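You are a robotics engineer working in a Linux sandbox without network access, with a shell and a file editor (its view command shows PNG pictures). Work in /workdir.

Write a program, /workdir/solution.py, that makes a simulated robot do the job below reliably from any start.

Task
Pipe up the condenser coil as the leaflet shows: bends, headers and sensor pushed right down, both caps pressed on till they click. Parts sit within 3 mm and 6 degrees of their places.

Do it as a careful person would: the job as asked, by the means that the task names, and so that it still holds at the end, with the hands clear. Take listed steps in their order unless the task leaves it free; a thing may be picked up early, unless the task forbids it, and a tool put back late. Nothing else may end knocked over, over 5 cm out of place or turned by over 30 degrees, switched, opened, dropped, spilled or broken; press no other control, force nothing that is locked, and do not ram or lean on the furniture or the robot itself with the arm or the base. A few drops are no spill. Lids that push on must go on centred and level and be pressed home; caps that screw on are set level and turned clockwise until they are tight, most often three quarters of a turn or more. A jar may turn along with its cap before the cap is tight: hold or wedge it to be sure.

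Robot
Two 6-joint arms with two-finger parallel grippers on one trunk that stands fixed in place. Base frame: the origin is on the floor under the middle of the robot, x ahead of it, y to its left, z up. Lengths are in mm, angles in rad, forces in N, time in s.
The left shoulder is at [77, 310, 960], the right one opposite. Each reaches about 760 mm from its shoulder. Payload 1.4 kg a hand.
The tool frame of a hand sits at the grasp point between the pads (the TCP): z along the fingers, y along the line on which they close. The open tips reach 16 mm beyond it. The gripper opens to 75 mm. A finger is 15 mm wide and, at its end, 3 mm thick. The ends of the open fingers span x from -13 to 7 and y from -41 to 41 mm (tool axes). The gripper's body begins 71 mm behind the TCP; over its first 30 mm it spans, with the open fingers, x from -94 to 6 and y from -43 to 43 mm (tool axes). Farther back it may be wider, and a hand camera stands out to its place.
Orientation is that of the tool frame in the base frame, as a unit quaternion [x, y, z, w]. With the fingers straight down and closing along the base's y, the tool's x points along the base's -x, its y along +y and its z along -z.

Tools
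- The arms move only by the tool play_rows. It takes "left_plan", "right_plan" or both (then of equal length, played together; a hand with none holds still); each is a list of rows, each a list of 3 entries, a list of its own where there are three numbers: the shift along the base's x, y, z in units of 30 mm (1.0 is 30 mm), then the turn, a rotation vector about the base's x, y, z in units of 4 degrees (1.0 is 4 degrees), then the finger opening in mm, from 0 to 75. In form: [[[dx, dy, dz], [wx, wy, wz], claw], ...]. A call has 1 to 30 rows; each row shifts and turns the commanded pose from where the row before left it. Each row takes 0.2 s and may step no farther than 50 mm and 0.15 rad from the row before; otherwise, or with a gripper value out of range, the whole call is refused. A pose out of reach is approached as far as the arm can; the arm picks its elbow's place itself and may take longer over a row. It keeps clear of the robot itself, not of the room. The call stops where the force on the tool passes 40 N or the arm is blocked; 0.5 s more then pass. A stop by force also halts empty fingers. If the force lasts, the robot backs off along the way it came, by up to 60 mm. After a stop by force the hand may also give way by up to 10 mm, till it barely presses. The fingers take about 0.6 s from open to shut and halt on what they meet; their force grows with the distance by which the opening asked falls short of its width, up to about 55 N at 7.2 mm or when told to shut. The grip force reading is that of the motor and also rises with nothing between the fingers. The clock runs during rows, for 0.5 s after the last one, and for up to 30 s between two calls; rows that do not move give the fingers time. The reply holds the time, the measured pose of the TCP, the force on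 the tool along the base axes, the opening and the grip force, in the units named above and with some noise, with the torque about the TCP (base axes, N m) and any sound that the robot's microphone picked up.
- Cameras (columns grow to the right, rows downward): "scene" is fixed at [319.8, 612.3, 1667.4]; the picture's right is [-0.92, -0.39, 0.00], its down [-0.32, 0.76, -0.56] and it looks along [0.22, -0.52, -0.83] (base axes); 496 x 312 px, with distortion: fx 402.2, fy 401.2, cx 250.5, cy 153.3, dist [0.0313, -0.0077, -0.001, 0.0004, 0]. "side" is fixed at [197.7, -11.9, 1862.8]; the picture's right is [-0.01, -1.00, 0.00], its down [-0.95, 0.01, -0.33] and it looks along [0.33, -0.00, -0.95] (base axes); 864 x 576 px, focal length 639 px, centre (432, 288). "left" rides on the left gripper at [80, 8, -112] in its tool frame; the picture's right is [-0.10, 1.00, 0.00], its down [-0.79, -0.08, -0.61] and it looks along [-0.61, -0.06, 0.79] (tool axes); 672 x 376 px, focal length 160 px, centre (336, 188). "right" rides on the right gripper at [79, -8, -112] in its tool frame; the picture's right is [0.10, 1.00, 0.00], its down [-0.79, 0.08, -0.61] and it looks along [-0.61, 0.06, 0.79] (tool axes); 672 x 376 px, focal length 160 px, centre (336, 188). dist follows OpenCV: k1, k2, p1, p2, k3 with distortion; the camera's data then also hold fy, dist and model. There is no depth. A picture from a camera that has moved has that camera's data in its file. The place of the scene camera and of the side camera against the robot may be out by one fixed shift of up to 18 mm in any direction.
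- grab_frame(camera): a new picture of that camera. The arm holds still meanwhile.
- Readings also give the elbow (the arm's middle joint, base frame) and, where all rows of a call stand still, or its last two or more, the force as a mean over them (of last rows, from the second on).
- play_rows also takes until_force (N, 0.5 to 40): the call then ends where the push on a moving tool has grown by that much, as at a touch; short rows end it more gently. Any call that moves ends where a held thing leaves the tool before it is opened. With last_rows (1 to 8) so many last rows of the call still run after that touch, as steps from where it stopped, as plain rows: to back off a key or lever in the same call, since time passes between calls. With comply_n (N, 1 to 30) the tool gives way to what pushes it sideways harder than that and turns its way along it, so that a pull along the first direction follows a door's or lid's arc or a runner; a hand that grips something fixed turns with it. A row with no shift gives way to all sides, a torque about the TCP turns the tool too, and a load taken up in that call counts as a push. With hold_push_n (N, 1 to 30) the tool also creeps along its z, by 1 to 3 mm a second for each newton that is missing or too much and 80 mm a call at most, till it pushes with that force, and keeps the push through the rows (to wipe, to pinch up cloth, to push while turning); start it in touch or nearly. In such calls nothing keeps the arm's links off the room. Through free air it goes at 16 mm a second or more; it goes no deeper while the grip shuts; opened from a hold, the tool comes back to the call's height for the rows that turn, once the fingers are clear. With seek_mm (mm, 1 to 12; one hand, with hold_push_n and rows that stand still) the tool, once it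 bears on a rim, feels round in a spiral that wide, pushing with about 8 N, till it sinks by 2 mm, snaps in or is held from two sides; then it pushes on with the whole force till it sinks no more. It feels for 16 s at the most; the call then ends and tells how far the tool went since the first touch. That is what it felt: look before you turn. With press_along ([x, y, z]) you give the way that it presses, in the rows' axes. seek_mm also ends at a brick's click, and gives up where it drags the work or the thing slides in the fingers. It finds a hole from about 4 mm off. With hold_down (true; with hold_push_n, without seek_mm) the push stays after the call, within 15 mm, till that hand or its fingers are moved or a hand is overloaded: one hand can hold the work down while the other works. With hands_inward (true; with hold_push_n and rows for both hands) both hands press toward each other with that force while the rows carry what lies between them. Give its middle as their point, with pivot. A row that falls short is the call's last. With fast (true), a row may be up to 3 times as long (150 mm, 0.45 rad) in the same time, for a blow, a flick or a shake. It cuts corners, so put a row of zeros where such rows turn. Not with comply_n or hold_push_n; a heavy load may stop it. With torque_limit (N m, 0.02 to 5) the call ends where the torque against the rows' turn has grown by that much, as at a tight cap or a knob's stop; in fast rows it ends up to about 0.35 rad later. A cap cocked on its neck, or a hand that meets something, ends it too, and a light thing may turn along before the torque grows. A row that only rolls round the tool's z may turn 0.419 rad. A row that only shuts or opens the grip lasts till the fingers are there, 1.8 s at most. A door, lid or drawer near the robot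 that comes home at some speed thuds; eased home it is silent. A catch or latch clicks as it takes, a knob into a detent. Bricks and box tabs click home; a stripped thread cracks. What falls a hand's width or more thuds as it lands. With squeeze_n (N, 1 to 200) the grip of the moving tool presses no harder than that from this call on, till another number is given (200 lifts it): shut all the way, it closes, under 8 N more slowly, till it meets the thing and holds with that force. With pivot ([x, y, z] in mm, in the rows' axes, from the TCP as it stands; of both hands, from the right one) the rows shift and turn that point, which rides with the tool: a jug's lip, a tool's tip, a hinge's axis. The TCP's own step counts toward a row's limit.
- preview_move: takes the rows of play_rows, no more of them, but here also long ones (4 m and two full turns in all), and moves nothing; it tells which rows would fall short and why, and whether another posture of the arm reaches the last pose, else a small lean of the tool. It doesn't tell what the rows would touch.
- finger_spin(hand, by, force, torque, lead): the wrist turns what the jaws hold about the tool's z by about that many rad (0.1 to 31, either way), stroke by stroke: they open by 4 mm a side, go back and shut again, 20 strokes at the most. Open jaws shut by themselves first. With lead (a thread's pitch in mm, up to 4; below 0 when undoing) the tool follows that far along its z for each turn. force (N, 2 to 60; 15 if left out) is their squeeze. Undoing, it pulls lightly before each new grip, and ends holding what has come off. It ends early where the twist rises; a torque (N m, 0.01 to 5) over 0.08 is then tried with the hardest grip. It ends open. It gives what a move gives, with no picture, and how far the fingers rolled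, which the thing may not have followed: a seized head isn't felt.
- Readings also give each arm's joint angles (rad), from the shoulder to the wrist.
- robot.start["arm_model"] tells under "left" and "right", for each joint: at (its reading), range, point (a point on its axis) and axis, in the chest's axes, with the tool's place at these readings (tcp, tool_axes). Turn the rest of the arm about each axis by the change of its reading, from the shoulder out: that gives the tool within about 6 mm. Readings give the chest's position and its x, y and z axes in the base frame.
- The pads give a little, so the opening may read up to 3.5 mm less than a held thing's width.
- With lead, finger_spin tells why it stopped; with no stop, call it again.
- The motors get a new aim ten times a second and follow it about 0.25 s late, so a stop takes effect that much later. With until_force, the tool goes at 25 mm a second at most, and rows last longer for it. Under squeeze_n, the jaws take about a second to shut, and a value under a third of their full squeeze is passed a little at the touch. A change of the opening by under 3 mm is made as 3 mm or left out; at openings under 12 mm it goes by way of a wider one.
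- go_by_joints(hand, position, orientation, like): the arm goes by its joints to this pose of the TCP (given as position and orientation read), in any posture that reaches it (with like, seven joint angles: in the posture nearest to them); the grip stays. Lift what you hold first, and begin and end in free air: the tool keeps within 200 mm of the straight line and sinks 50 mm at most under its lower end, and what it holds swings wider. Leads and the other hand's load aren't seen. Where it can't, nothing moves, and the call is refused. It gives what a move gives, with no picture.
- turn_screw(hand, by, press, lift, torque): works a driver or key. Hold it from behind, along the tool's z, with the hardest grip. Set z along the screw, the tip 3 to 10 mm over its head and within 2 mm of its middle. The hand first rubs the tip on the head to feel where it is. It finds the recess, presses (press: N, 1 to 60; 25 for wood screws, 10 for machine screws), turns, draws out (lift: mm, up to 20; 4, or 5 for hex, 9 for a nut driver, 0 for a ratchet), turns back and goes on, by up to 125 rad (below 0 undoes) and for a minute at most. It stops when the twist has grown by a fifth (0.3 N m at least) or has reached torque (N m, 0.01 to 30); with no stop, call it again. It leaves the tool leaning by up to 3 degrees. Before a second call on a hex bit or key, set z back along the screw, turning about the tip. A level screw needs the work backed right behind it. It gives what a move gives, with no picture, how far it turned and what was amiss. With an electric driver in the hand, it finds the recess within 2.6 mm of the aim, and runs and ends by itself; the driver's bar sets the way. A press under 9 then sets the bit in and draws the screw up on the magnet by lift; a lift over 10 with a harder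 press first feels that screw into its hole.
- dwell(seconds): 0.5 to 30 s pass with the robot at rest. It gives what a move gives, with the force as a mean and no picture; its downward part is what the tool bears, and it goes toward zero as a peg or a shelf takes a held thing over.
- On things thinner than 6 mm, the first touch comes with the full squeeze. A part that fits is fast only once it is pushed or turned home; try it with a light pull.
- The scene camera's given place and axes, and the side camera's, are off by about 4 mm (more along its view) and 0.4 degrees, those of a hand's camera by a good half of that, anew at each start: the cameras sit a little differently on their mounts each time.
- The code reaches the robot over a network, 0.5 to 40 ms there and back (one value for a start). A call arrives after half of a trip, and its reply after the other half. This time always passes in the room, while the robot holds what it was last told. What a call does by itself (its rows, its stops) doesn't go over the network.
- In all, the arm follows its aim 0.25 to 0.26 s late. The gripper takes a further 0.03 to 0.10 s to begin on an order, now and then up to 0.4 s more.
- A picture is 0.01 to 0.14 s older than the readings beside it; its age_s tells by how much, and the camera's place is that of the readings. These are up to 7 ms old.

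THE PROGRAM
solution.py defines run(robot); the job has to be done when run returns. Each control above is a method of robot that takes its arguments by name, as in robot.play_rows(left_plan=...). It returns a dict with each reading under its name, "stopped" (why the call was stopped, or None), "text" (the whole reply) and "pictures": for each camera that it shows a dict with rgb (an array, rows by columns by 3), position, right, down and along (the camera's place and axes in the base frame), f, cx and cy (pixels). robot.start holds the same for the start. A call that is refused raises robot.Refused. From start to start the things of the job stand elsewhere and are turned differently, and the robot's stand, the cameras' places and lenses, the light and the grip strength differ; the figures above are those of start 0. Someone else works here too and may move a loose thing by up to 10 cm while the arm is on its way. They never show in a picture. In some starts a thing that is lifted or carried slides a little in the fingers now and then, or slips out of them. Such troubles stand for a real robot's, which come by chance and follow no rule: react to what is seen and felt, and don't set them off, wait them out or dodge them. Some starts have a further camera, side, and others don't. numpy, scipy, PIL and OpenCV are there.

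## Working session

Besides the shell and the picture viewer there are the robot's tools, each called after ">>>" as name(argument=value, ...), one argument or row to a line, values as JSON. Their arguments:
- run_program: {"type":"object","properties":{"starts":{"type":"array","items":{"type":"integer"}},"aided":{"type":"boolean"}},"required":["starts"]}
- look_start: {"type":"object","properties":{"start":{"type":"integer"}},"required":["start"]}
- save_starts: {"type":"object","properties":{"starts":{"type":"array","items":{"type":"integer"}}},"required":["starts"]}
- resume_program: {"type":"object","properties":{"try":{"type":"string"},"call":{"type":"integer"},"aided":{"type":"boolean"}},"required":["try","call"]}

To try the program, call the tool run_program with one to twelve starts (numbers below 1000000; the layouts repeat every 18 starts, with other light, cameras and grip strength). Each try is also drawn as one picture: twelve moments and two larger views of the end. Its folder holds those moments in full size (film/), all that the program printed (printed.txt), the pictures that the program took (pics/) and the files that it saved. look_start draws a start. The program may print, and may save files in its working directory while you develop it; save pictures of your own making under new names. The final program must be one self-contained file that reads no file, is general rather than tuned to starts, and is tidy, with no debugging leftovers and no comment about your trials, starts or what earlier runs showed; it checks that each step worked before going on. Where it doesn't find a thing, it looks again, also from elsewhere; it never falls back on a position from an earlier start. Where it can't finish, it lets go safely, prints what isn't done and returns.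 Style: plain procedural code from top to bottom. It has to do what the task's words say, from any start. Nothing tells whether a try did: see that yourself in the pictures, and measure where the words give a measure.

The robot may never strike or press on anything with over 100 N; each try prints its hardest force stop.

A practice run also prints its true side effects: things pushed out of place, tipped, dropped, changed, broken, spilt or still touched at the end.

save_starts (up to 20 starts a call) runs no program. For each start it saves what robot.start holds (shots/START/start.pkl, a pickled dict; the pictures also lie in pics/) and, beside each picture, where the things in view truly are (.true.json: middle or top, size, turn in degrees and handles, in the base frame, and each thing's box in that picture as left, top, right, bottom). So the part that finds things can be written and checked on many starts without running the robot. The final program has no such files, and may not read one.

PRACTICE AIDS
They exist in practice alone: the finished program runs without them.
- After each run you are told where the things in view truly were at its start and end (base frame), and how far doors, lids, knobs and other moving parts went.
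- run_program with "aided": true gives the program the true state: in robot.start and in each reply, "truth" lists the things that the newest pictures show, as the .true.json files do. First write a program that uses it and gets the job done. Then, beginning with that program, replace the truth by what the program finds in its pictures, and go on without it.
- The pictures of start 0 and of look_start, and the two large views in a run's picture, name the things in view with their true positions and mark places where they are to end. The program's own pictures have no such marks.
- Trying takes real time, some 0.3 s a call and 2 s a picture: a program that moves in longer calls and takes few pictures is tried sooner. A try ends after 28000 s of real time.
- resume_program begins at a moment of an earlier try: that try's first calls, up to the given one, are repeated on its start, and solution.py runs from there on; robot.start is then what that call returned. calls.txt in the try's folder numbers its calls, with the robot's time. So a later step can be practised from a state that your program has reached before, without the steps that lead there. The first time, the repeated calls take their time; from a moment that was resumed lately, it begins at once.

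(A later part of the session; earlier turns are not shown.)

>>> run_program(
  starts=[400,401,403,408,410,414,417,402],
)

```text
start 400: the program ran to its end; ended at 1373 s after 446 calls; force stops 0; side effects: none; picture: runs/049_start400/film.png
truly, at the start (base frame, mm): copper coil bend middle [501.0, 285.0, 766.0], turned 0.0 degrees; copper coil bend middle [501.0, 243.0, 766.0], turned 0.0 degrees; copper coil bend middle [501.0, 201.0, 766.0], turned 0.0 degrees; copper coil bend middle [501.0, 159.0, 766.0], turned 0.0 degrees; copper coil bend middle [501.0, 117.0, 766.0], turned 0.0 degrees; copper coil bend middle [501.0, 75.0, 766.0], turned 0.0 degrees; copper coil bend middle [501.0, 33.0, 766.0], turned 0.0 degrees; copper coil bend middle [501.0, -9.0, 766.0], turned 0.0 degrees; copper coil bend middle [501.0, -51.0, 766.0], turned 0.0 degrees; copper coil bend middle [503.0, -181.0, 761.0], turned -30.0 degrees; inlet header middle [740.0, 392.0, 793.0], turned 6.0 degrees; outlet header middle [656.0, -160.0, 793.0], turned -8.0 degrees; yellow coil sensor middle [535.0, -276.0, 767.0], turned -15.0 degrees; red header cap middle [428.0, 318.0, 749.0], turned -30.0 degrees; blue header cap middle [757.0, -277.0, 749.0], turned -136.0 degrees
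truly, at the end (base frame, mm): copper coil bend middle [688.0, 186.0, 862.0], turned 90.0 degrees; copper coil bend middle [688.0, 34.0, 862.0], turned 90.0 degrees; copper coil bend middle [655.0, 167.0, 862.0], turned 90.0 degrees; copper coil bend middle [655.0, 15.0, 862.0], turned 90.0 degrees; copper coil bend middle [622.0, 185.0, 862.0], turned 90.0 degrees; copper coil bend middle [622.0, 33.0, 862.0], turned 90.0 degrees; copper coil bend middle [639.0, 233.0, 862.0], turned -30.0 degrees; copper coil bend middle [672.0, 119.0, 862.0], turned 29.0 degrees; copper coil bend middle [639.0, 81.0, 862.0], turned -31.0 degrees; copper coil bend middle [672.0, -33.0, 862.0], turned 30.0 degrees; inlet header middle [688.0, 167.0, 889.0], turned 90.0 degrees; outlet header middle [622.0, 52.0, 889.0], turned 90.0 degrees; yellow coil sensor middle [685.0, -67.0, 862.0], turned 17.0 degrees; red header cap middle [688.0, 167.0, 931.0], turned -45.0 degrees; blue header cap middle [622.0, 52.0, 931.0], turned -121.0 degrees; sensor holder block middle [620.0, -245.0, 747.0], turned -90.0 degrees
all parts are seated
time 1372.7

start 401: the program ran to its end; ended at 1568 s after 510 calls; force stops 0; side effects: none; picture: runs/049_start401/film.png
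truly, at the start (base frame, mm): copper coil bend middle [471.0, 221.0, 766.0], turned 2.0 degrees; copper coil bend middle [473.0, 179.0, 766.0], turned 2.0 degrees; copper coil bend middle [475.0, 137.0, 766.0], turned 2.0 degrees; copper coil bend middle [476.0, 95.0, 766.0], turned 2.0 degrees; copper coil bend middle [478.0, 54.0, 766.0], turned 2.0 degrees; copper coil bend middle [480.0, 12.0, 766.0], turned 2.0 degrees; copper coil bend middle [482.0, -30.0, 766.0], turned 2.0 degrees; copper coil bend middle [484.0, -72.0, 766.0], turned 2.0 degrees; copper coil bend middle [485.0, -114.0, 766.0], turned 2.0 degrees; copper coil bend middle [487.0, -156.0, 766.0], turned 2.0 degrees; inlet header middle [611.0, 305.0, 793.0], turned 12.0 degrees; outlet header middle [614.0, -259.0, 793.0], turned 2.0 degrees; yellow coil sensor middle [456.0, -242.0, 767.0], turned 98.0 degrees; red header cap middle [782.0, 357.0, 749.0], turned 95.0 degrees; blue header cap middle [770.0, -311.0, 749.0], turned -45.0 degrees; bend holder block middle [479.0, 33.0, 747.0], turned -88.0 degrees
truly, at the end (base frame, mm): copper coil bend middle [688.0, 86.0, 862.0], turned -90.0 degrees; copper coil bend middle [655.0, 66.0, 862.0], turned 90.0 degrees; copper coil bend middle [622.0, 85.0, 862.0], turned 90.0 degrees; copper coil bend middle [639.0, 133.0, 862.0], turned -30.0 degrees; copper coil bend middle [639.0, -19.0, 862.0], turned -30.0 degrees; copper coil bend middle [672.0, -133.0, 862.0], turned 31.0 degrees; copper coil bend middle [672.0, 19.0, 862.0], turned 30.0 degrees; copper coil bend middle [622.0, -66.0, 862.0], turned -90.0 degrees; copper coil bend middle [655.0, -85.0, 862.0], turned -90.0 degrees; copper coil bend middle [688.0, -67.0, 862.0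], turned -90.0 degrees; inlet header middle [688.0, 67.0, 889.0], turned -90.0 degrees; outlet header middle [623.0, -48.0, 889.0], turned 90.0 degrees; yellow coil sensor middle [685.0, -167.0, 862.0], turned 129.0 degrees; red header cap middle [688.0, 67.0, 931.0], turned 78.0 degrees; blue header cap middle [623.0, -48.0, 931.0], turned -38.0 degrees; header holder block middle [604.0, 303.0, 747.0], turned -78.0 degrees
all parts are seated
time 1568.0

start 403: the program ran to its end; ended at 1775 s after 569 calls; force stops 0; side effects: none; picture: runs/049_start403/film.png
truly, at the start (base frame, mm): copper coil bend middle [483.0, 156.0, 766.0], turned 5.0 degrees; copper coil bend middle [487.0, 114.0, 766.0], turned 5.0 degrees; copper coil bend middle [490.0, 72.0, 766.0], turned 5.0 degrees; copper coil bend middle [494.0, 30.0, 766.0], turned 5.0 degrees; copper coil bend middle [497.0, -12.0, 766.0], turned 5.0 degrees; copper coil bend middle [501.0, -53.0, 766.0], turned 5.0 degrees; copper coil bend middle [504.0, -95.0, 766.0], turned 5.0 degrees; copper coil bend middle [507.0, -137.0, 766.0], turned 5.0 degrees; copper coil bend middle [511.0, -179.0, 766.0], turned 5.0 degrees; copper coil bend middle [514.0, -221.0, 766.0], turned 5.0 degrees; inlet header middle [599.0, 346.0, 793.0], turned 24.0 degrees; outlet header middle [742.0, -208.0, 793.0], turned -4.0 degrees; yellow coil sensor middle [555.0, -335.0, 767.0], turned 177.0 degrees; red header cap middle [780.0, 398.0, 749.0], turned -163.0 degrees; blue header cap middle [741.0, -276.0, 749.0], turned -52.0 degrees; header holder block middle [599.0, 346.0, 747.0], turned -66.0 degrees
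truly, at the end (base frame, mm): copper coil bend middle [688.0, 136.0, 862.0], turned 91.0 degrees; copper coil bend middle [655.0, 117.0, 862.0], turned 90.0 degrees; copper coil bend middle [622.0, 136.0, 862.0], turned 90.0 degrees; copper coil bend middle [639.0, 184.0, 862.0], turned -29.0 degrees; copper coil bend middle [639.0, 31.0, 862.0], turned -30.0 degrees; copper coil bend middle [671.0, -84.0, 862.0], turned 30.0 degrees; copper coil bend middle [672.0, 69.0, 862.0], turned 30.0 degrees; copper coil bend middle [622.0, -17.0, 862.0], turned -90.0 degrees; copper coil bend middle [655.0, -36.0, 862.0], turned -90.0 degrees; copper coil bend middle [688.0, -17.0, 862.0], turned -90.0 degrees; inlet header middle [689.0, 117.0, 889.0], turned -90.0 degrees; outlet header middle [622.0, 3.0, 889.0], turned -90.0 degrees; yellow coil sensor middle [685.0, -117.0, 862.0], turned -156.0 degrees; red header cap middle [689.0, 117.0, 931.0], turned -179.0 degrees; blue header cap middle [622.0, 3.0, 931.0], turned -22.0 degrees; header holder block middle [596.0, 346.0, 747.0], turned -67.0 degrees
all parts are seated
time 1774.6

start 408: the program ran to its end; ended at 1467 s after 483 calls; force stops 0; side effects: none; picture: runs/049_start408/film.png
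truly, at the start (base frame, mm): copper coil bend middle [357.0, 200.0, 761.0], turned -110.0 degrees; copper coil bend middle [475.0, 197.0, 766.0], turned 0.0 degrees; copper coil bend middle [475.0, 155.0, 766.0], turned 0.0 degrees; copper coil bend middle [475.0, 113.0, 766.0], turned 0.0 degrees; copper coil bend middle [475.0, 71.0, 766.0], turned 0.0 degrees; copper coil bend middle [475.0, 29.0, 766.0], turned 0.0 degrees; copper coil bend middle [475.0, -13.0, 766.0], turned 0.0 degrees; copper coil bend middle [475.0, -55.0, 766.0], turned 0.0 degrees; copper coil bend middle [475.0, -97.0, 766.0], turned 0.0 degrees; copper coil bend middle [475.0, -248.0, 761.0], turned -28.0 degrees; inlet header middle [644.0, 346.0, 793.0], turned -26.0 degrees; outlet header middle [637.0, -224.0, 793.0], turned -2.0 degrees; yellow coil sensor middle [640.0, -319.0, 767.0], turned 88.0 degrees; red header cap middle [506.0, 346.0, 749.0], turned 167.0 degrees; blue header cap middle [787.0, -323.0, 749.0], turned 49.0 degrees
truly, at the end (base frame, mm): copper coil bend middle [638.0, 136.0, 862.0], turned -90.0 degrees; copper coil bend middle [605.0, 117.0, 862.0], turned 89.0 degrees; copper coil bend middle [605.0, -36.0, 862.0], turned 90.0 degrees; copper coil bend middle [572.0, 136.0, 862.0], turned 90.0 degrees; copper coil bend middle [588.0, 184.0, 862.0], turned -31.0 degrees; copper coil bend middle [589.0, 31.0, 862.0], turned -30.0 degrees; copper coil bend middle [622.0, -83.0, 862.0], turned 30.0 degrees; copper coil bend middle [622.0, 69.0, 862.0], turned 30.0 degrees; copper coil bend middle [572.0, -16.0, 862.0], turned -91.0 degrees; copper coil bend middle [638.0, -17.0, 862.0], turned -90.0 degrees; inlet header middle [638.0, 117.0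, 889.0], turned -90.0 degrees; outlet header middle [572.0, 2.0, 889.0], turned 90.0 degrees; yellow coil sensor middle [635.0, -117.0, 862.0], turned 145.0 degrees; red header cap middle [638.0, 117.0, 931.0], turned 135.0 degrees; blue header cap middle [572.0, 2.0, 931.0], turned 60.0 degrees; sensor holder block middle [570.0, -295.0, 747.0], turned -90.0 degrees
all parts are seated
time 1466.5

start 410: the program ran to its end; ended at 1625 s after 529 calls; force stops 0; side effects: none; picture: runs/049_start410/film.png
truly, at the start (base frame, mm): copper coil bend middle [491.0, 319.0, 766.0], turned -2.0 degrees; copper coil bend middle [489.0, 277.0, 766.0], turned -2.0 degrees; copper coil bend middle [488.0, 235.0, 766.0], turned -2.0 degrees; copper coil bend middle [486.0, 193.0, 766.0], turned -2.0 degrees; copper coil bend middle [484.0, 151.0, 766.0], turned -2.0 degrees; copper coil bend middle [482.0, 110.0, 766.0], turned -2.0 degrees; copper coil bend middle [481.0, 68.0, 766.0], turned -2.0 degrees; copper coil bend middle [479.0, 26.0, 766.0], turned -2.0 degrees; copper coil bend middle [477.0, -16.0, 766.0], turned -2.0 degrees; copper coil bend middle [472.0, -112.0, 761.0], turned 176.0 degrees; inlet header middle [678.0, 357.0, 793.0], turned 7.0 degrees; outlet header middle [679.0, -170.0, 793.0], turned -6.0 degrees; yellow coil sensor middle [477.0, -313.0, 767.0], turned -86.0 degrees; red header cap middle [797.0, 432.0, 749.0], turned 105.0 degrees; blue header cap middle [786.0, -268.0, 749.0], turned -160.0 degrees; bend holder block middle [483.0, 131.0, 747.0], turned -92.0 degrees
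truly, at the end (base frame, mm): copper coil bend middle [688.0, 186.0, 862.0], turned -90.0 degrees; copper coil bend middle [688.0, 33.0, 862.0], turned 90.0 degrees; copper coil bend middle [655.0, 167.0, 862.0], turned 90.0 degrees; copper coil bend middle [622.0, 185.0, 862.0], turned 90.0 degrees; copper coil bend middle [622.0, 33.0, 862.0], turned 91.0 degrees; copper coil bend middle [639.0, 234.0, 862.0], turned -29.0 degrees; copper coil bend middle [671.0, 119.0, 862.0], turned 30.0 degrees; copper coil bend middle [639.0, 81.0, 862.0], turned -30.0 degrees; copper coil bend middle [671.0, -33.0, 862.0], turned 29.0 degrees; copper coil bend middle [655.0, 14.0, 862.0], turned 90.0 degrees; inlet header middle [688.0, 167.0, 889.0], turned -90.0 degrees; outlet header middle [623.0, 52.0, 889.0], turned 90.0 degrees; yellow coil sensor middle [685.0, -67.0, 862.0], turned -56.0 degrees; red header cap middle [688.0, 167.0, 931.0], turned 96.0 degrees; blue header cap middle [623.0, 52.0, 931.0], turned -166.0 degrees; bend holder block middle [482.0, 130.0, 747.0], turned -93.0 degrees
all parts are seated
time 1624.5

start 414: the program ran to its end; ended at 1410 s after 456 calls; force stops 0; side effects: none; picture: runs/049_start414/film.png
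truly, at the start (base frame, mm): copper coil bend middle [491.0, 237.0, 761.0], turned -173.0 degrees; copper coil bend middle [496.0, 159.0, 766.0], turned -7.0 degrees; copper coil bend middle [491.0, 118.0, 766.0], turned -7.0 degrees; copper coil bend middle [486.0, 76.0, 766.0], turned -7.0 degrees; copper coil bend middle [481.0, 34.0, 766.0], turned -7.0 degrees; copper coil bend middle [475.0, -7.0, 766.0], turned -7.0 degrees; copper coil bend middle [470.0, -49.0, 766.0], turned -7.0 degrees; copper coil bend middle [465.0, -91.0, 766.0], turned -7.0 degrees; copper coil bend middle [460.0, -132.0, 766.0], turned -7.0 degrees; copper coil bend middle [455.0, -174.0, 766.0], turned -7.0 degrees; inlet header middle [676.0, 309.0, 793.0], turned 4.0 degrees; outlet header middle [655.0, -204.0, 793.0], turned 0.0 degrees; yellow coil sensor middle [515.0, -306.0, 767.0], turned -168.0 degrees; red header cap middle [538.0, 388.0, 749.0], turned -148.0 degrees; blue header cap middle [776.0, -257.0, 749.0], turned -102.0 degrees; bend holder block middle [478.0, 14.0, 747.0], turned -97.0 degrees
truly, at the end (base frame, mm): copper coil bend middle [688.0, 136.0, 862.0], turned -90.0 degrees; copper coil bend middle [655.0, 116.0, 862.0], turned 90.0 degrees; copper coil bend middle [622.0, 135.0, 862.0], turned 90.0 degrees; copper coil bend middle [639.0, 183.0, 862.0], turned -30.0 degrees; copper coil bend middle [639.0, 31.0, 862.0], turned -30.0 degrees; copper coil bend middle [672.0, -83.0, 862.0], turned 29.0 degrees; copper coil bend middle [671.0, 69.0, 862.0], turned 30.0 degrees; copper coil bend middle [622.0, -17.0, 862.0], turned -90.0 degrees; copper coil bend middle [655.0, -36.0, 862.0], turned -90.0 degrees; copper coil bend middle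 [688.0, -16.0, 862.0], turned -90.0 degrees; inlet header middle [688.0, 117.0, 889.0], turned -90.0 degrees; outlet header middle [622.0, 2.0, 889.0], turned 90.0 degrees; yellow coil sensor middle [685.0, -117.0, 862.0], turned -138.0 degrees; red header cap middle [688.0, 117.0, 931.0], turned -179.0 degrees; blue header cap middle [622.0, 2.0, 931.0], turned -80.0 degrees; sensor holder block middle [620.0, -295.0, 747.0], turned -90.0 degrees
all parts are seated
time 1410.5

start 417: the program ran to its end; ended at 1663 s after 538 calls; force stops 0; side effects: none; picture: runs/049_start417/film.png
truly, at the start (base frame, mm): copper coil bend middle [482.0, 182.0, 761.0], turned 100.0 degrees; copper coil bend middle [482.0, 87.0, 766.0], turned 3.0 degrees; copper coil bend middle [485.0, 46.0, 766.0], turned 3.0 degrees; copper coil bend middle [487.0, 4.0, 766.0], turned 3.0 degrees; copper coil bend middle [490.0, -38.0, 766.0], turned 3.0 degrees; copper coil bend middle [492.0, -80.0, 766.0], turned 3.0 degrees; copper coil bend middle [495.0, -122.0, 766.0], turned 3.0 degrees; copper coil bend middle [497.0, -164.0, 766.0], turned 3.0 degrees; copper coil bend middle [500.0, -206.0, 766.0], turned 3.0 degrees; copper coil bend middle [502.0, -248.0, 766.0], turned 3.0 degrees; inlet header middle [708.0, 255.0, 793.0], turned -20.0 degrees; outlet header middle [683.0, -265.0, 793.0], turned 9.0 degrees; yellow coil sensor middle [486.0, -394.0, 767.0], turned -92.0 degrees; red header cap middle [561.0, 242.0, 749.0], turned -120.0 degrees; blue header cap middle [765.0, -412.0, 749.0], turned -10.0 degrees
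truly, at the end (base frame, mm): copper coil bend middle [655.0, 67.0, 862.0], turned -90.0 degrees; copper coil bend middle [688.0, 86.0, 862.0], turned 90.0 degrees; copper coil bend middle [622.0, 86.0, 862.0], turned 90.0 degrees; copper coil bend middle [638.0, 134.0, 862.0], turned -31.0 degrees; copper coil bend middle [639.0, -19.0, 862.0], turned -30.0 degrees; copper coil bend middle [672.0, -133.0, 862.0], turned 29.0 degrees; copper coil bend middle [671.0, 19.0, 862.0], turned 29.0 degrees; copper coil bend middle [622.0, -67.0, 862.0], turned -90.0 degrees; copper coil bend middle [655.0, -86.0, 862.0], turned -90.0 degrees; copper coil bend middle [688.0, -66.0, 862.0], turned -90.0 degrees; inlet header middle [688.0, 67.0, 889.0], turned -90.0 degrees; outlet header middle [622.0, -48.0, 889.0], turned 90.0 degrees; yellow coil sensor middle [685.0, -167.0, 862.0], turned -65.0 degrees; red header cap middle [688.0, 67.0, 931.0], turned -149.0 degrees; blue header cap middle [622.0, -48.0, 931.0], turned -7.0 degrees; sensor holder block middle [620.0, -345.0, 747.0], turned -90.0 degrees
all parts are seated
time 1663.3

start 402: the program ran to its end; ended at 1567 s after 493 calls; force stops 0; side effects: none; picture: runs/049_start402/film.png
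truly, at the start (base frame, mm): copper coil bend middle [485.0, 240.0, 766.0], turned 1.0 degrees; copper coil bend middle [486.0, 198.0, 766.0], turned 1.0 degrees; copper coil bend middle [487.0, 156.0, 766.0], turned 1.0 degrees; copper coil bend middle [488.0, 114.0, 766.0], turned 1.0 degrees; copper coil bend middle [489.0, 72.0, 766.0], turned 1.0 degrees; copper coil bend middle [490.0, 30.0, 766.0], turned 1.0 degrees; copper coil bend middle [491.0, -12.0, 766.0], turned 1.0 degrees; copper coil bend middle [492.0, -54.0, 766.0], turned 1.0 degrees; copper coil bend middle [493.0, -96.0, 766.0], turned 1.0 degrees; copper coil bend middle [397.0, -116.0, 761.0], turned 67.0 degrees; inlet header middle [752.0, 279.0, 793.0], turned -6.0 degrees; outlet header middle [665.0, -255.0, 793.0], turned -1.0 degrees; yellow coil sensor middle [475.0, -292.0, 767.0], turned -11.0 degrees; red header cap middle [754.0, 376.0, 749.0], turned 63.0 degrees; blue header cap middle [671.0, -309.0, 749.0], turned -77.0 degrees; bend holder block middle [489.0, 51.0, 747.0], turned -89.0 degrees
truly, at the end (base frame, mm): copper coil bend middle [688.0, 85.0, 862.0], turned 90.0 degrees; copper coil bend middle [655.0, 67.0, 862.0], turned 91.0 degrees; copper coil bend middle [622.0, 86.0, 862.0], turned 90.0 degrees; copper coil bend middle [639.0, 133.0, 862.0], turned -29.0 degrees; copper coil bend middle [639.0, -19.0, 862.0], turned -29.0 degrees; copper coil bend middle [672.0, -133.0, 862.0], turned 30.0 degrees; copper coil bend middle [672.0, 19.0, 862.0], turned 30.0 degrees; copper coil bend middle [622.0, -66.0, 862.0], turned -90.0 degrees; copper coil bend middle [655.0, -85.0, 862.0], turned -90.0 degrees; copper coil bend middle [688.0, -67.0,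 862.0], turned 90.0 degrees; inlet header middle [689.0, 67.0, 889.0], turned -90.0 degrees; outlet header middle [622.0, -47.0, 889.0], turned 90.0 degrees; yellow coil sensor middle [685.0, -167.0, 862.0], turned 21.0 degrees; red header cap middle [689.0, 67.0, 931.0], turned 13.0 degrees; blue header cap middle [622.0, -47.0, 931.0], turned -90.0 degrees; sensor holder block middle [620.0, -345.0, 747.0], turned -90.0 degrees
all parts are seated
time 1566.9
```

```bash
cd /workdir; ls runs/049_start400; for d in runs/049_*; do echo "== $d"; grep -vE "^    (settle|found|aside|grip|held|hover|aim|sunk|centred|seen|survey|pushed|thrust|nudged|follow|down|pulled|stroke)|^PLAN [0-9]+s  " $d/notes.txt | cut -c1-190; done
```

```text
calls.txt
film
film.png
log.pkl
notes.txt
pics
printed.txt
solution.py
== runs/049_start400
    wiggle [-2.33 -1.7   2.74] 48.3
    wiggle [-2.53 -1.93 -3.64] 47.8
    wiggled [-2.53 -1.93  2.86] [0.51 0.24]
    slid 0.72 93 False [ 0.56  0.26 -0.39] [0.87 0.75 0.21]
    refit 0.6 69 0.7 81 [-0.12 -1.6   0.34  1.04  0.13  0.17]
    slid 0.62 83 False [ 0.38  0.37 -0.35] [0.52 0.51 0.36]
    slid 0.53 59 False [-0.21  0.28 -8.32] [0.12 0.35 0.48]
    slid 0.59 72 False [-1.51  0.22 -7.77] [2.21 0.25 0.7 ]
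    slid 0.45 48 False [25.01 -0.54  8.36] [-59.9   -0.89  -0.57]
    slid 0.82 97 False [-0.03  0.88 -4.16] [ 0.21 -1.95 -0.31]
    slid 0.64 46 True [ 0.25 -0.02 -4.01] [0.41 0.61 0.34]
    slid 0.62 95 False [-0.09  0.    0.81] [-1.01 -0.08  1.22]
    wiggle [ 2.23  0.83 -4.78] 11.1
    wiggled [2.23 0.83 1.72] [ 0.02 -0.39]
    slid 0.59 72 False [-0.03  0.28 -1.78] [-0.73 -0.32  1.54]
    slid 0.7 126 False [-0.32  0.46  0.55] [ 0.04 -0.3   0.8 ]
    slid 0.75 151 True [ 0.43  0.76 -8.96] [0.62 0.27 0.81]
    slid 0.75 88 False [ 0.12  0.25 -1.97] [ 0.93 -0.02  1.19]
    piped 0.89 194 [-0.03  0.14 -0.03]
    piped 0.83 700 [ 0.37 -0.28  0.72]
    slid 0.69 33 False [0.18 0.01 0.29] [0.11 0.39 0.04]
all parts are seated
time 1372.7
== runs/049_start401
PLAN 66s VIA bend left 112 [457. 230. 746.] lean 0 tilt 0 cant 0 12.7 28.7 margin [33. 41.] gap [ 6. 12.] sight 1.0 
    slid 0.62 130 False [-0.04  0.21  0.74] [ 0.82 -0.53 -0.36]
    rest 270.29 [400. 330. 740.] 0.0
    slid 0.69 135 False [ 0.32 -0.22  0.65] [ 0.74 -0.96  0.26]
    stood [-3.3  -0.15  0.72] [0.62 0.51]
    slid 0.66 54 True [-0.51 -0.07 -6.57] [-0.16 -1.71 -1.01]
    slid 0.67 60 True [-0.45  1.09 -8.06] [ 0.51 -0.87 -0.67]
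    slid 0.63 137 False [-0.12 -0.26  1.12] [0.06 0.08 0.08]
    slid 0.84 145 True [-0.19 -0.31 -4.02] [0.37 0.11 0.21]
    slid 0.66 111 False [-0.04 -0.06  0.07] [-0.01  0.05  0.1 ]
    slid 0.81 110 True [-0.08  0.17 -5.4 ] [ 1.02 -0.29 -0.  ]
    wiggle [-0.28 -3.24  2.12] 14.8
    wiggle [-0.73 -0.47 -1.48] 14.8
    wiggled [-0.73 -0.47  5.02] [0.11 0.09]
    piped 1.0 53 [ 0.48 -0.03  0.47]
    piped 0.86 24 [0.43 0.02 0.66]
    slid 0.74 46 False [-0.16  0.91 -0.18] [-0.64  0.2   0.  ]
    slid 0.64 61 False [-0.29  0.47 -0.31] [-0.59 -0.17 -0.07]
all parts are seated
time 1568.0
== runs/049_start402
    slid 0.73 45 True [-0.21 -0.03 -5.44] [-0.49  0.15 -0.24]
    slid 0.71 60 True [-0.28  0.   -7.42] [ 0.29 -0.64 -0.37]
    slid 0.6 98 True [ 0.05 -0.16 -1.56] [ 0.04  0.94 -0.37]
    slid 0.66 101 False [ 0.18 -0.03 -0.53] [ 0.03  0.81 -0.87]
    slid 0.72 92 False [ 0.11  0.31 -7.5 ] [ 1.02 -0.01 -1.06]
    wiggle [-3.02  0.37 -4.47] 10.7
    wiggled [-3.02  0.37  2.03] [ 0.72 -0.32]
    slid 0.78 95 True [ 0.18  0.33 -6.05] [ 1.07  0.34 -0.45]
    refit 0.63 113 0.67 123 [ 0.8  -0.12  0.52 -0.69 -0.26  0.33]
    slid 0.73 142 False [ 0.21 -0.36  0.46] [-0.9  -0.28  0.48]
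    slid 0.67 144 False [ 0.2  -0.31  0.42] [-0.58  0.43  0.95]
    wiggle [ 1.12 -2.16 -4.34] 11.1
    wiggled [ 1.12 -2.16  2.16] [0.21 0.34]
    slid 0.72 109 False [ 0.09 -0.33  0.41] [-0.75  0.63  0.89]
    slid 0.72 104 False [-0.21 -0.02  0.45] [ 0.39 -0.33 -0.92]
    slid 0.64 118 False [-0.11 -0.34 -7.07] [-1.18  0.17  0.18]
    slid 0.67 119 False [-0.21  0.25  0.39] [ 0.23 -0.12  0.42]
    slid 0.7 119 False [0.   0.   0.43] [-0.09  0.29 -0.58]
    slid 0.57 87 False [-0.01 -0.15 -7.35] [-0.48 -0.04 -0.38]
PLAN 879s VIA inlet header left 145 [753. 259. 746.] lean 0 tilt 64 cant 0 15.8 31.8 margin [17. 16.] gap [ 4. 12.] sight 1.0 
    piped 0.5 208 [-0.92  0.07  0.74]
    rest 267.03 [430. 360. 740.] 0.0
    piped 0.41 31 [ 0.2   0.22 -0.28]
    piped 0.57 147 [ 0.05 -0.02 -0.45]
    stood [-0.35 -0.27  1.64] [0.23 0.18]
    wiggle [2.67 2.04 6.22] 20.4
    wiggle [ 3.41 -0.43  6.22] 20.4
    wiggle [4.41 1.33 6.37] 20.4
    wiggled [ 4.41  1.33 15.37] [-1.43  0.39]
    wiggle [2.43 2.85 6.06] 20.4
    wiggle [3.19 2.28 6.74] 20.4
    wiggle [-4.79  0.41 -7.19] 20.4
    wiggled [-4.79  0.41  1.81] [ 1.19 -0.52]
    slid 0.65 48 False [ 0.11  0.12 -0.08] [-0.47  0.4  -0.  ]
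    slid 0.65 46 False [-0.02  0.03  0.31] [ 0.32  0.31 -0.02]
all parts are seated
time 1566.9
== runs/049_start403
PLAN 340s VIA bend right 110 [ 505. -198.  747.] lean 0 tilt 0 cant 0 12.7 28.7 margin [27. 22.] gap [ 6. 12.] sight 1.0 
    slid 0.64 107 False [ 0.36 -0.38  0.17] [ 0.4  -0.12  0.1 ]
    rest 270.83 [ 400. -300.  740.] 0.0
    slid 0.73 130 False [ 0.08 -1.21  0.23] [-0.87 -0.81  0.03]
    stood [-3.11 -2.16  0.63] [0.24 0.52]
    slid 0.62 60 True [-0.55  0.03 -8.51] [-0.38 -0.13  0.21]
    slid 0.73 146 False [-0.04  0.3   0.53] [ 0.83 -0.06 -0.59]
    slid 0.71 138 False [0.02 0.15 0.98] [ 0.87 -0.07 -0.46]
    slid 0.65 100 False [-0.11 -0.1   3.12] [ 0.28 -0.12 -0.32]
    slid 0.87 177 True [-0.04  0.03 -5.2 ] [ 0.16  1.69 -0.25]
    slid 0.72 134 False [-0.57 -0.51  0.51] [-0.71 -0.26  0.17]
    slid 0.84 103 True [-0.34 -0.11 -5.78] [ 0.26 -0.91  0.67]
    slid 0.94 230 True [ -0.18   0.33 -12.44] [1.17 2.3  0.46]
    wiggle [-2.73 -1.3  -5.53] 10.2
    wiggled [-2.73 -1.3   0.97] [0.93 0.27]
    wiggle [ 0.   -1.29 -2.76] 14.7
    wiggled [ 0.   -1.29  3.74] [ 0.22 -0.27]
PLAN 1192s VIA outlet header right 85 [ 736. -228.  746.] lean 0 tilt 72 cant 0 12.7 28.7 margin [ 6. 42.] gap [ 6. 12.] sight 1.0 
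    piped 0.28 52 [0.3  0.18 0.75]
    slid 0.83 740 True [  2.21   0.79 -12.95] [-1.13  1.4  -0.52]
    rest 262.72 [370. 210. 740.] 0.0
    piped 0.8 759 [-0.98 -3.21  1.78]
    stood [ 0.29 -1.12 -1.35] [0.18 0.39]
    wiggle [-4.63  0.9  -4.52] 17.1
    wiggled [-4.63  0.9   4.48] [1.16 0.67]
    wiggle [-2.02 -0.01 -4.97] 14.4
    wiggled [-2.02 -0.01 13.03] [0.22 0.43]
all parts are seated
time 1774.6
== runs/049_start408
    slid 0.71 98 False [ 0.1  0.4 -0.7] [ 0.38 -0.57 -0.01]
    slid 0.68 89 False [ 0.38  0.06 -0.64] [ 0.65  0.04 -0.1 ]
    slid 0.65 68 True [-0.52  0.1  -8.26] [-0.27 -0.66  0.32]
    slid 0.73 66 True [-0.28 -0.23 -8.62] [0.43 0.55 0.18]
    slid 0.66 111 False [-0.39 -0.62  0.36] [-1.08 -0.06  0.96]
    slid 0.71 104 False [-0.42 -0.4  -7.33] [-0.33 -0.26  0.75]
    slid 0.68 93 False [-0.52 -0.4  -7.13] [-0.35 -0.18  0.88]
    slid 0.54 70 False [-0.39 -0.36 -5.65] [-0.29 -0.01  0.79]
    slid 0.64 86 True [-1.94  0.38 -4.25] [-0.88  1.44  0.79]
    refit 0.6 105 0.71 138 [ 1.94 -0.09 -0.13 -1.4   0.36  1.05]
    slid 0.75 99 False [-0.11 -0.02 -4.6 ] [ 0.83 -0.27  0.08]
    slid 0.72 124 False [-0.15 -0.58  0.97] [-1.03  0.9  -0.12]
    slid 0.72 105 False [ 0.09  0.45 -6.23] [ 1.48 -0.44  0.58]
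    slid 0.66 87 True [-0.32 -0.08 -5.69] [-0.04 -0.57  0.56]
    slid 0.73 98 False [-0.21  0.14 -2.38] [ 0.85 -0.19 -0.3 ]
    slid 0.65 55 False [ 0.05  0.14 -0.37] [-0.27 -0.1   0.  ]
    lack 0.0 (0, 200) [635.75 125.05 945.88] -5.0 [655.83 130.39 935.52]
all parts are seated
time 1466.5
== runs/049_start410
PLAN 67s VIA bend left 117 [490. 326. 746.] lean 0 tilt 0 cant 0 12.7 28.7 margin [27. 47.] gap [ 6. 12.] sight 1.0 
    slid 0.65 127 False [ 0.05 -0.29  0.43] [-0.02  0.81  0.19]
    rest 269.88 [370. 240. 740.] 0.0
    stood [ 0.58 -0.88  0.9 ] [-0.46  0.27]
PLAN 224s VIA bend left 115 [488. 283. 747.] lean 0 tilt 0 cant 0 12.7 28.7 margin [28. 45.] gap [ 6. 12.] sight 1.0 
    rest 270.02 [370. 300. 740.] 0.0
    stood [-1.64  1.23  0.39] [ 0.51 -0.5 ]
    slid 0.72 88 False [ 0.23 -0.26 -0.55] [ 0.44 -0.06  0.13]
    slid 0.64 69 True [-0.61 -0.21 -6.91] [-0.45 -0.02  0.04]
    slid 0.7 63 False [ 0.15 -0.32  0.23] [ 0.18 -0.17 -0.1 ]
    slid 0.65 131 False [-0.05 -0.02  0.84] [ 0.69  0.19 -0.76]
    slid 0.68 113 False [ 0.12  0.41 -5.83] [ 1.99 -0.19 -0.28]
    slid 0.71 105 False [-0.03  0.18 -4.86] [ 1.62 -0.49 -0.92]
    slid 0.76 94 True [-0.06 -0.1  -5.86] [ 0.85  0.28 -0.39]
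    slid 0.7 141 False [ 0.5  -1.31  0.91] [-0.56 -0.73  0.23]
    slid 0.71 128 False [ 0.52 -1.2   1.03] [-0.57 -0.08  0.17]
    slid 0.71 127 False [ 0.48 -1.17  0.93] [-0.43 -0.31  0.25]
    slid 0.68 142 False [-0.32 -0.58  1.14] [ 0.06  0.15 -0.14]
    slid 0.66 110 False [-0.27 -0.5   0.9 ] [-0.16  0.48  0.53]
    slid 0.7 123 False [-0.45 -0.48  0.89] [-0.25 -0.04  0.09]
    slid 0.74 114 False [-0.28 -0.22 -6.55] [ 0.82 -0.64  0.21]
    slid 0.73 87 True [-0.38 -0.34 -5.1 ] [ 0.75 -0.19 -0.1 ]
    slid 0.72 167 False [ 0.46 -0.96  0.73] [-1.87 -0.19  0.94]
    slid 0.7 150 False [ 0.48 -0.96  0.63] [-1.92  0.23  0.74]
    slid 0.7 111 False [ 0.14 -0.37  0.78] [-0.55 -0.02  0.59]
    slid 0.71 579 False [-0.18 -1.42 -0.32] [ 1.36 -2.09 -0.34]
    slid 0.71 552 False [-0.05 -1.49 -0.35] [ 1.36 -2.03 -0.36]
    slid 0.66 436 False [-0.13 -1.4  -0.36] [ 0.97 -1.48 -0.27]
    slid 0.73 49 False [-0.11 -0.6  -0.04] [-0.16  0.37 -0.02]
    slid 0.71 48 False [-0.03 -0.46 -0.14] [-0.2   0.46 -0.01]
all parts are seated
time 1624.5
== runs/049_start414
    slid 0.63 51 True [ 0.04 -0.15 -5.93] [-0.17  0.43 -0.18]
    slid 0.68 142 False [ 0.   -0.25 -0.33] [-0.69 -0.09 -0.42]
    slid 0.69 127 False [-0.02 -0.21 -0.36] [-0.36 -0.15  0.02]
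    slid 0.51 93 False [-0.16 -0.19 -0.62] [-0.71  0.06 -0.3 ]
    slid 0.49 91 False [-0.65  0.19 -0.46] [-0.75 -0.66 -0.11]
    slid 0.66 77 True [-0.08  0.15 -6.73] [-1.89  0.49 -0.11]
    slid 0.71 159 False [ 0.1  -0.08 -0.17] [ 0.77 -0.61 -0.06]
    wiggle [ 0.29 -1.51 -5.71] 11.0
    wiggled [ 0.29 -1.51  0.79] [ 0.08 -0.01]
    slid 0.7 151 False [ 0.48 -0.73 -0.13] [1.51 0.09 0.71]
    wiggle [-1.62 -1.68 -4.92] 11.0
    wiggled [-1.62 -1.68  1.58] [0.75 0.11]
    wiggle [-0.92  0.03 -4.41] 14.8
    wiggled [-0.92  0.03  2.09] [ 0.31 -0.15]
    piped 0.96 27 [0.36 0.14 0.91]
    slid 0.72 56 False [ 0.09  0.27 -0.12] [-0.44  1.15 -0.01]
    slid 0.73 45 False [-0.11  0.39 -0.47] [-0.47  0.62  0.01]
all parts are seated
time 1410.5
== runs/049_start417
PLAN 66s VIA bend left 119 [480. 178. 741.] lean 0 tilt 0 cant 0 12.7 28.7 margin [26. 24.] gap [ 6. 12.] sight 1.0 
    slid 0.74 171 False [-0.34 -0.07  0.27] [0.61 0.53 0.25]
    rest 271.8 [430. 240. 740.] 0.0
    stood [-0.36  1.67  0.65] [-0.05 -0.6 ]
PLAN 217s VIA bend right 113 [ 502. -252.  747.] lean 0 tilt 0 cant 0 12.7 28.7 margin [28. 46.] gap [ 6. 12.] sight 1.0 
    rest 270.78 [ 370. -240.  740.] 0.0
    stood [-2.97 -1.64  1.09] [0.57 0.82]
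PLAN 457s VIA bend right 111 [ 499. -210.  747.] lean 0 tilt 0 cant 0 12.7 28.7 margin [27. 46.] gap [ 6. 12.] sight 1.0 
    slid 0.69 133 False [ 0.19 -0.    0.6 ] [ 0.62 -0.51 -0.49]
    rest 270.78 [ 370. -240.  740.] 0.0
    stood [-2.37 -3.29  0.42] [0.32 0.54]
    slid 0.72 57 False [-0.35  0.09 -7.95] [-0.54  0.19  0.06]
    slid 0.82 67 True [-0.23  0.17 -6.77] [ 0.3  -0.18 -0.1 ]
    slid 0.69 134 False [-0.56 -0.55  0.35] [-1.22 -0.15  0.87]
    slid 0.72 128 False [-0.3   0.19  0.36] [0.19 0.39 0.68]
    slid 0.72 153 False [ 0.11 -0.26 -0.1 ] [-0.77 -0.23  0.8 ]
    slid 0.71 135 False [ 0.13 -0.37 -7.4 ] [-1.2  -0.03  0.88]
    slid 0.67 111 False [ 0.05 -0.37 -6.12] [-1.05 -0.27  0.82]
    lack 182.23 (0, 120) [702.99 212.84 908.39] -5.0 [789.44 170.9  879.66]
    wiggle [-1.73 -0.92 -4.82] 14.8
    wiggled [-1.73 -0.92  1.68] [ 0.51 -0.03]
all parts are seated
time 1663.3
```

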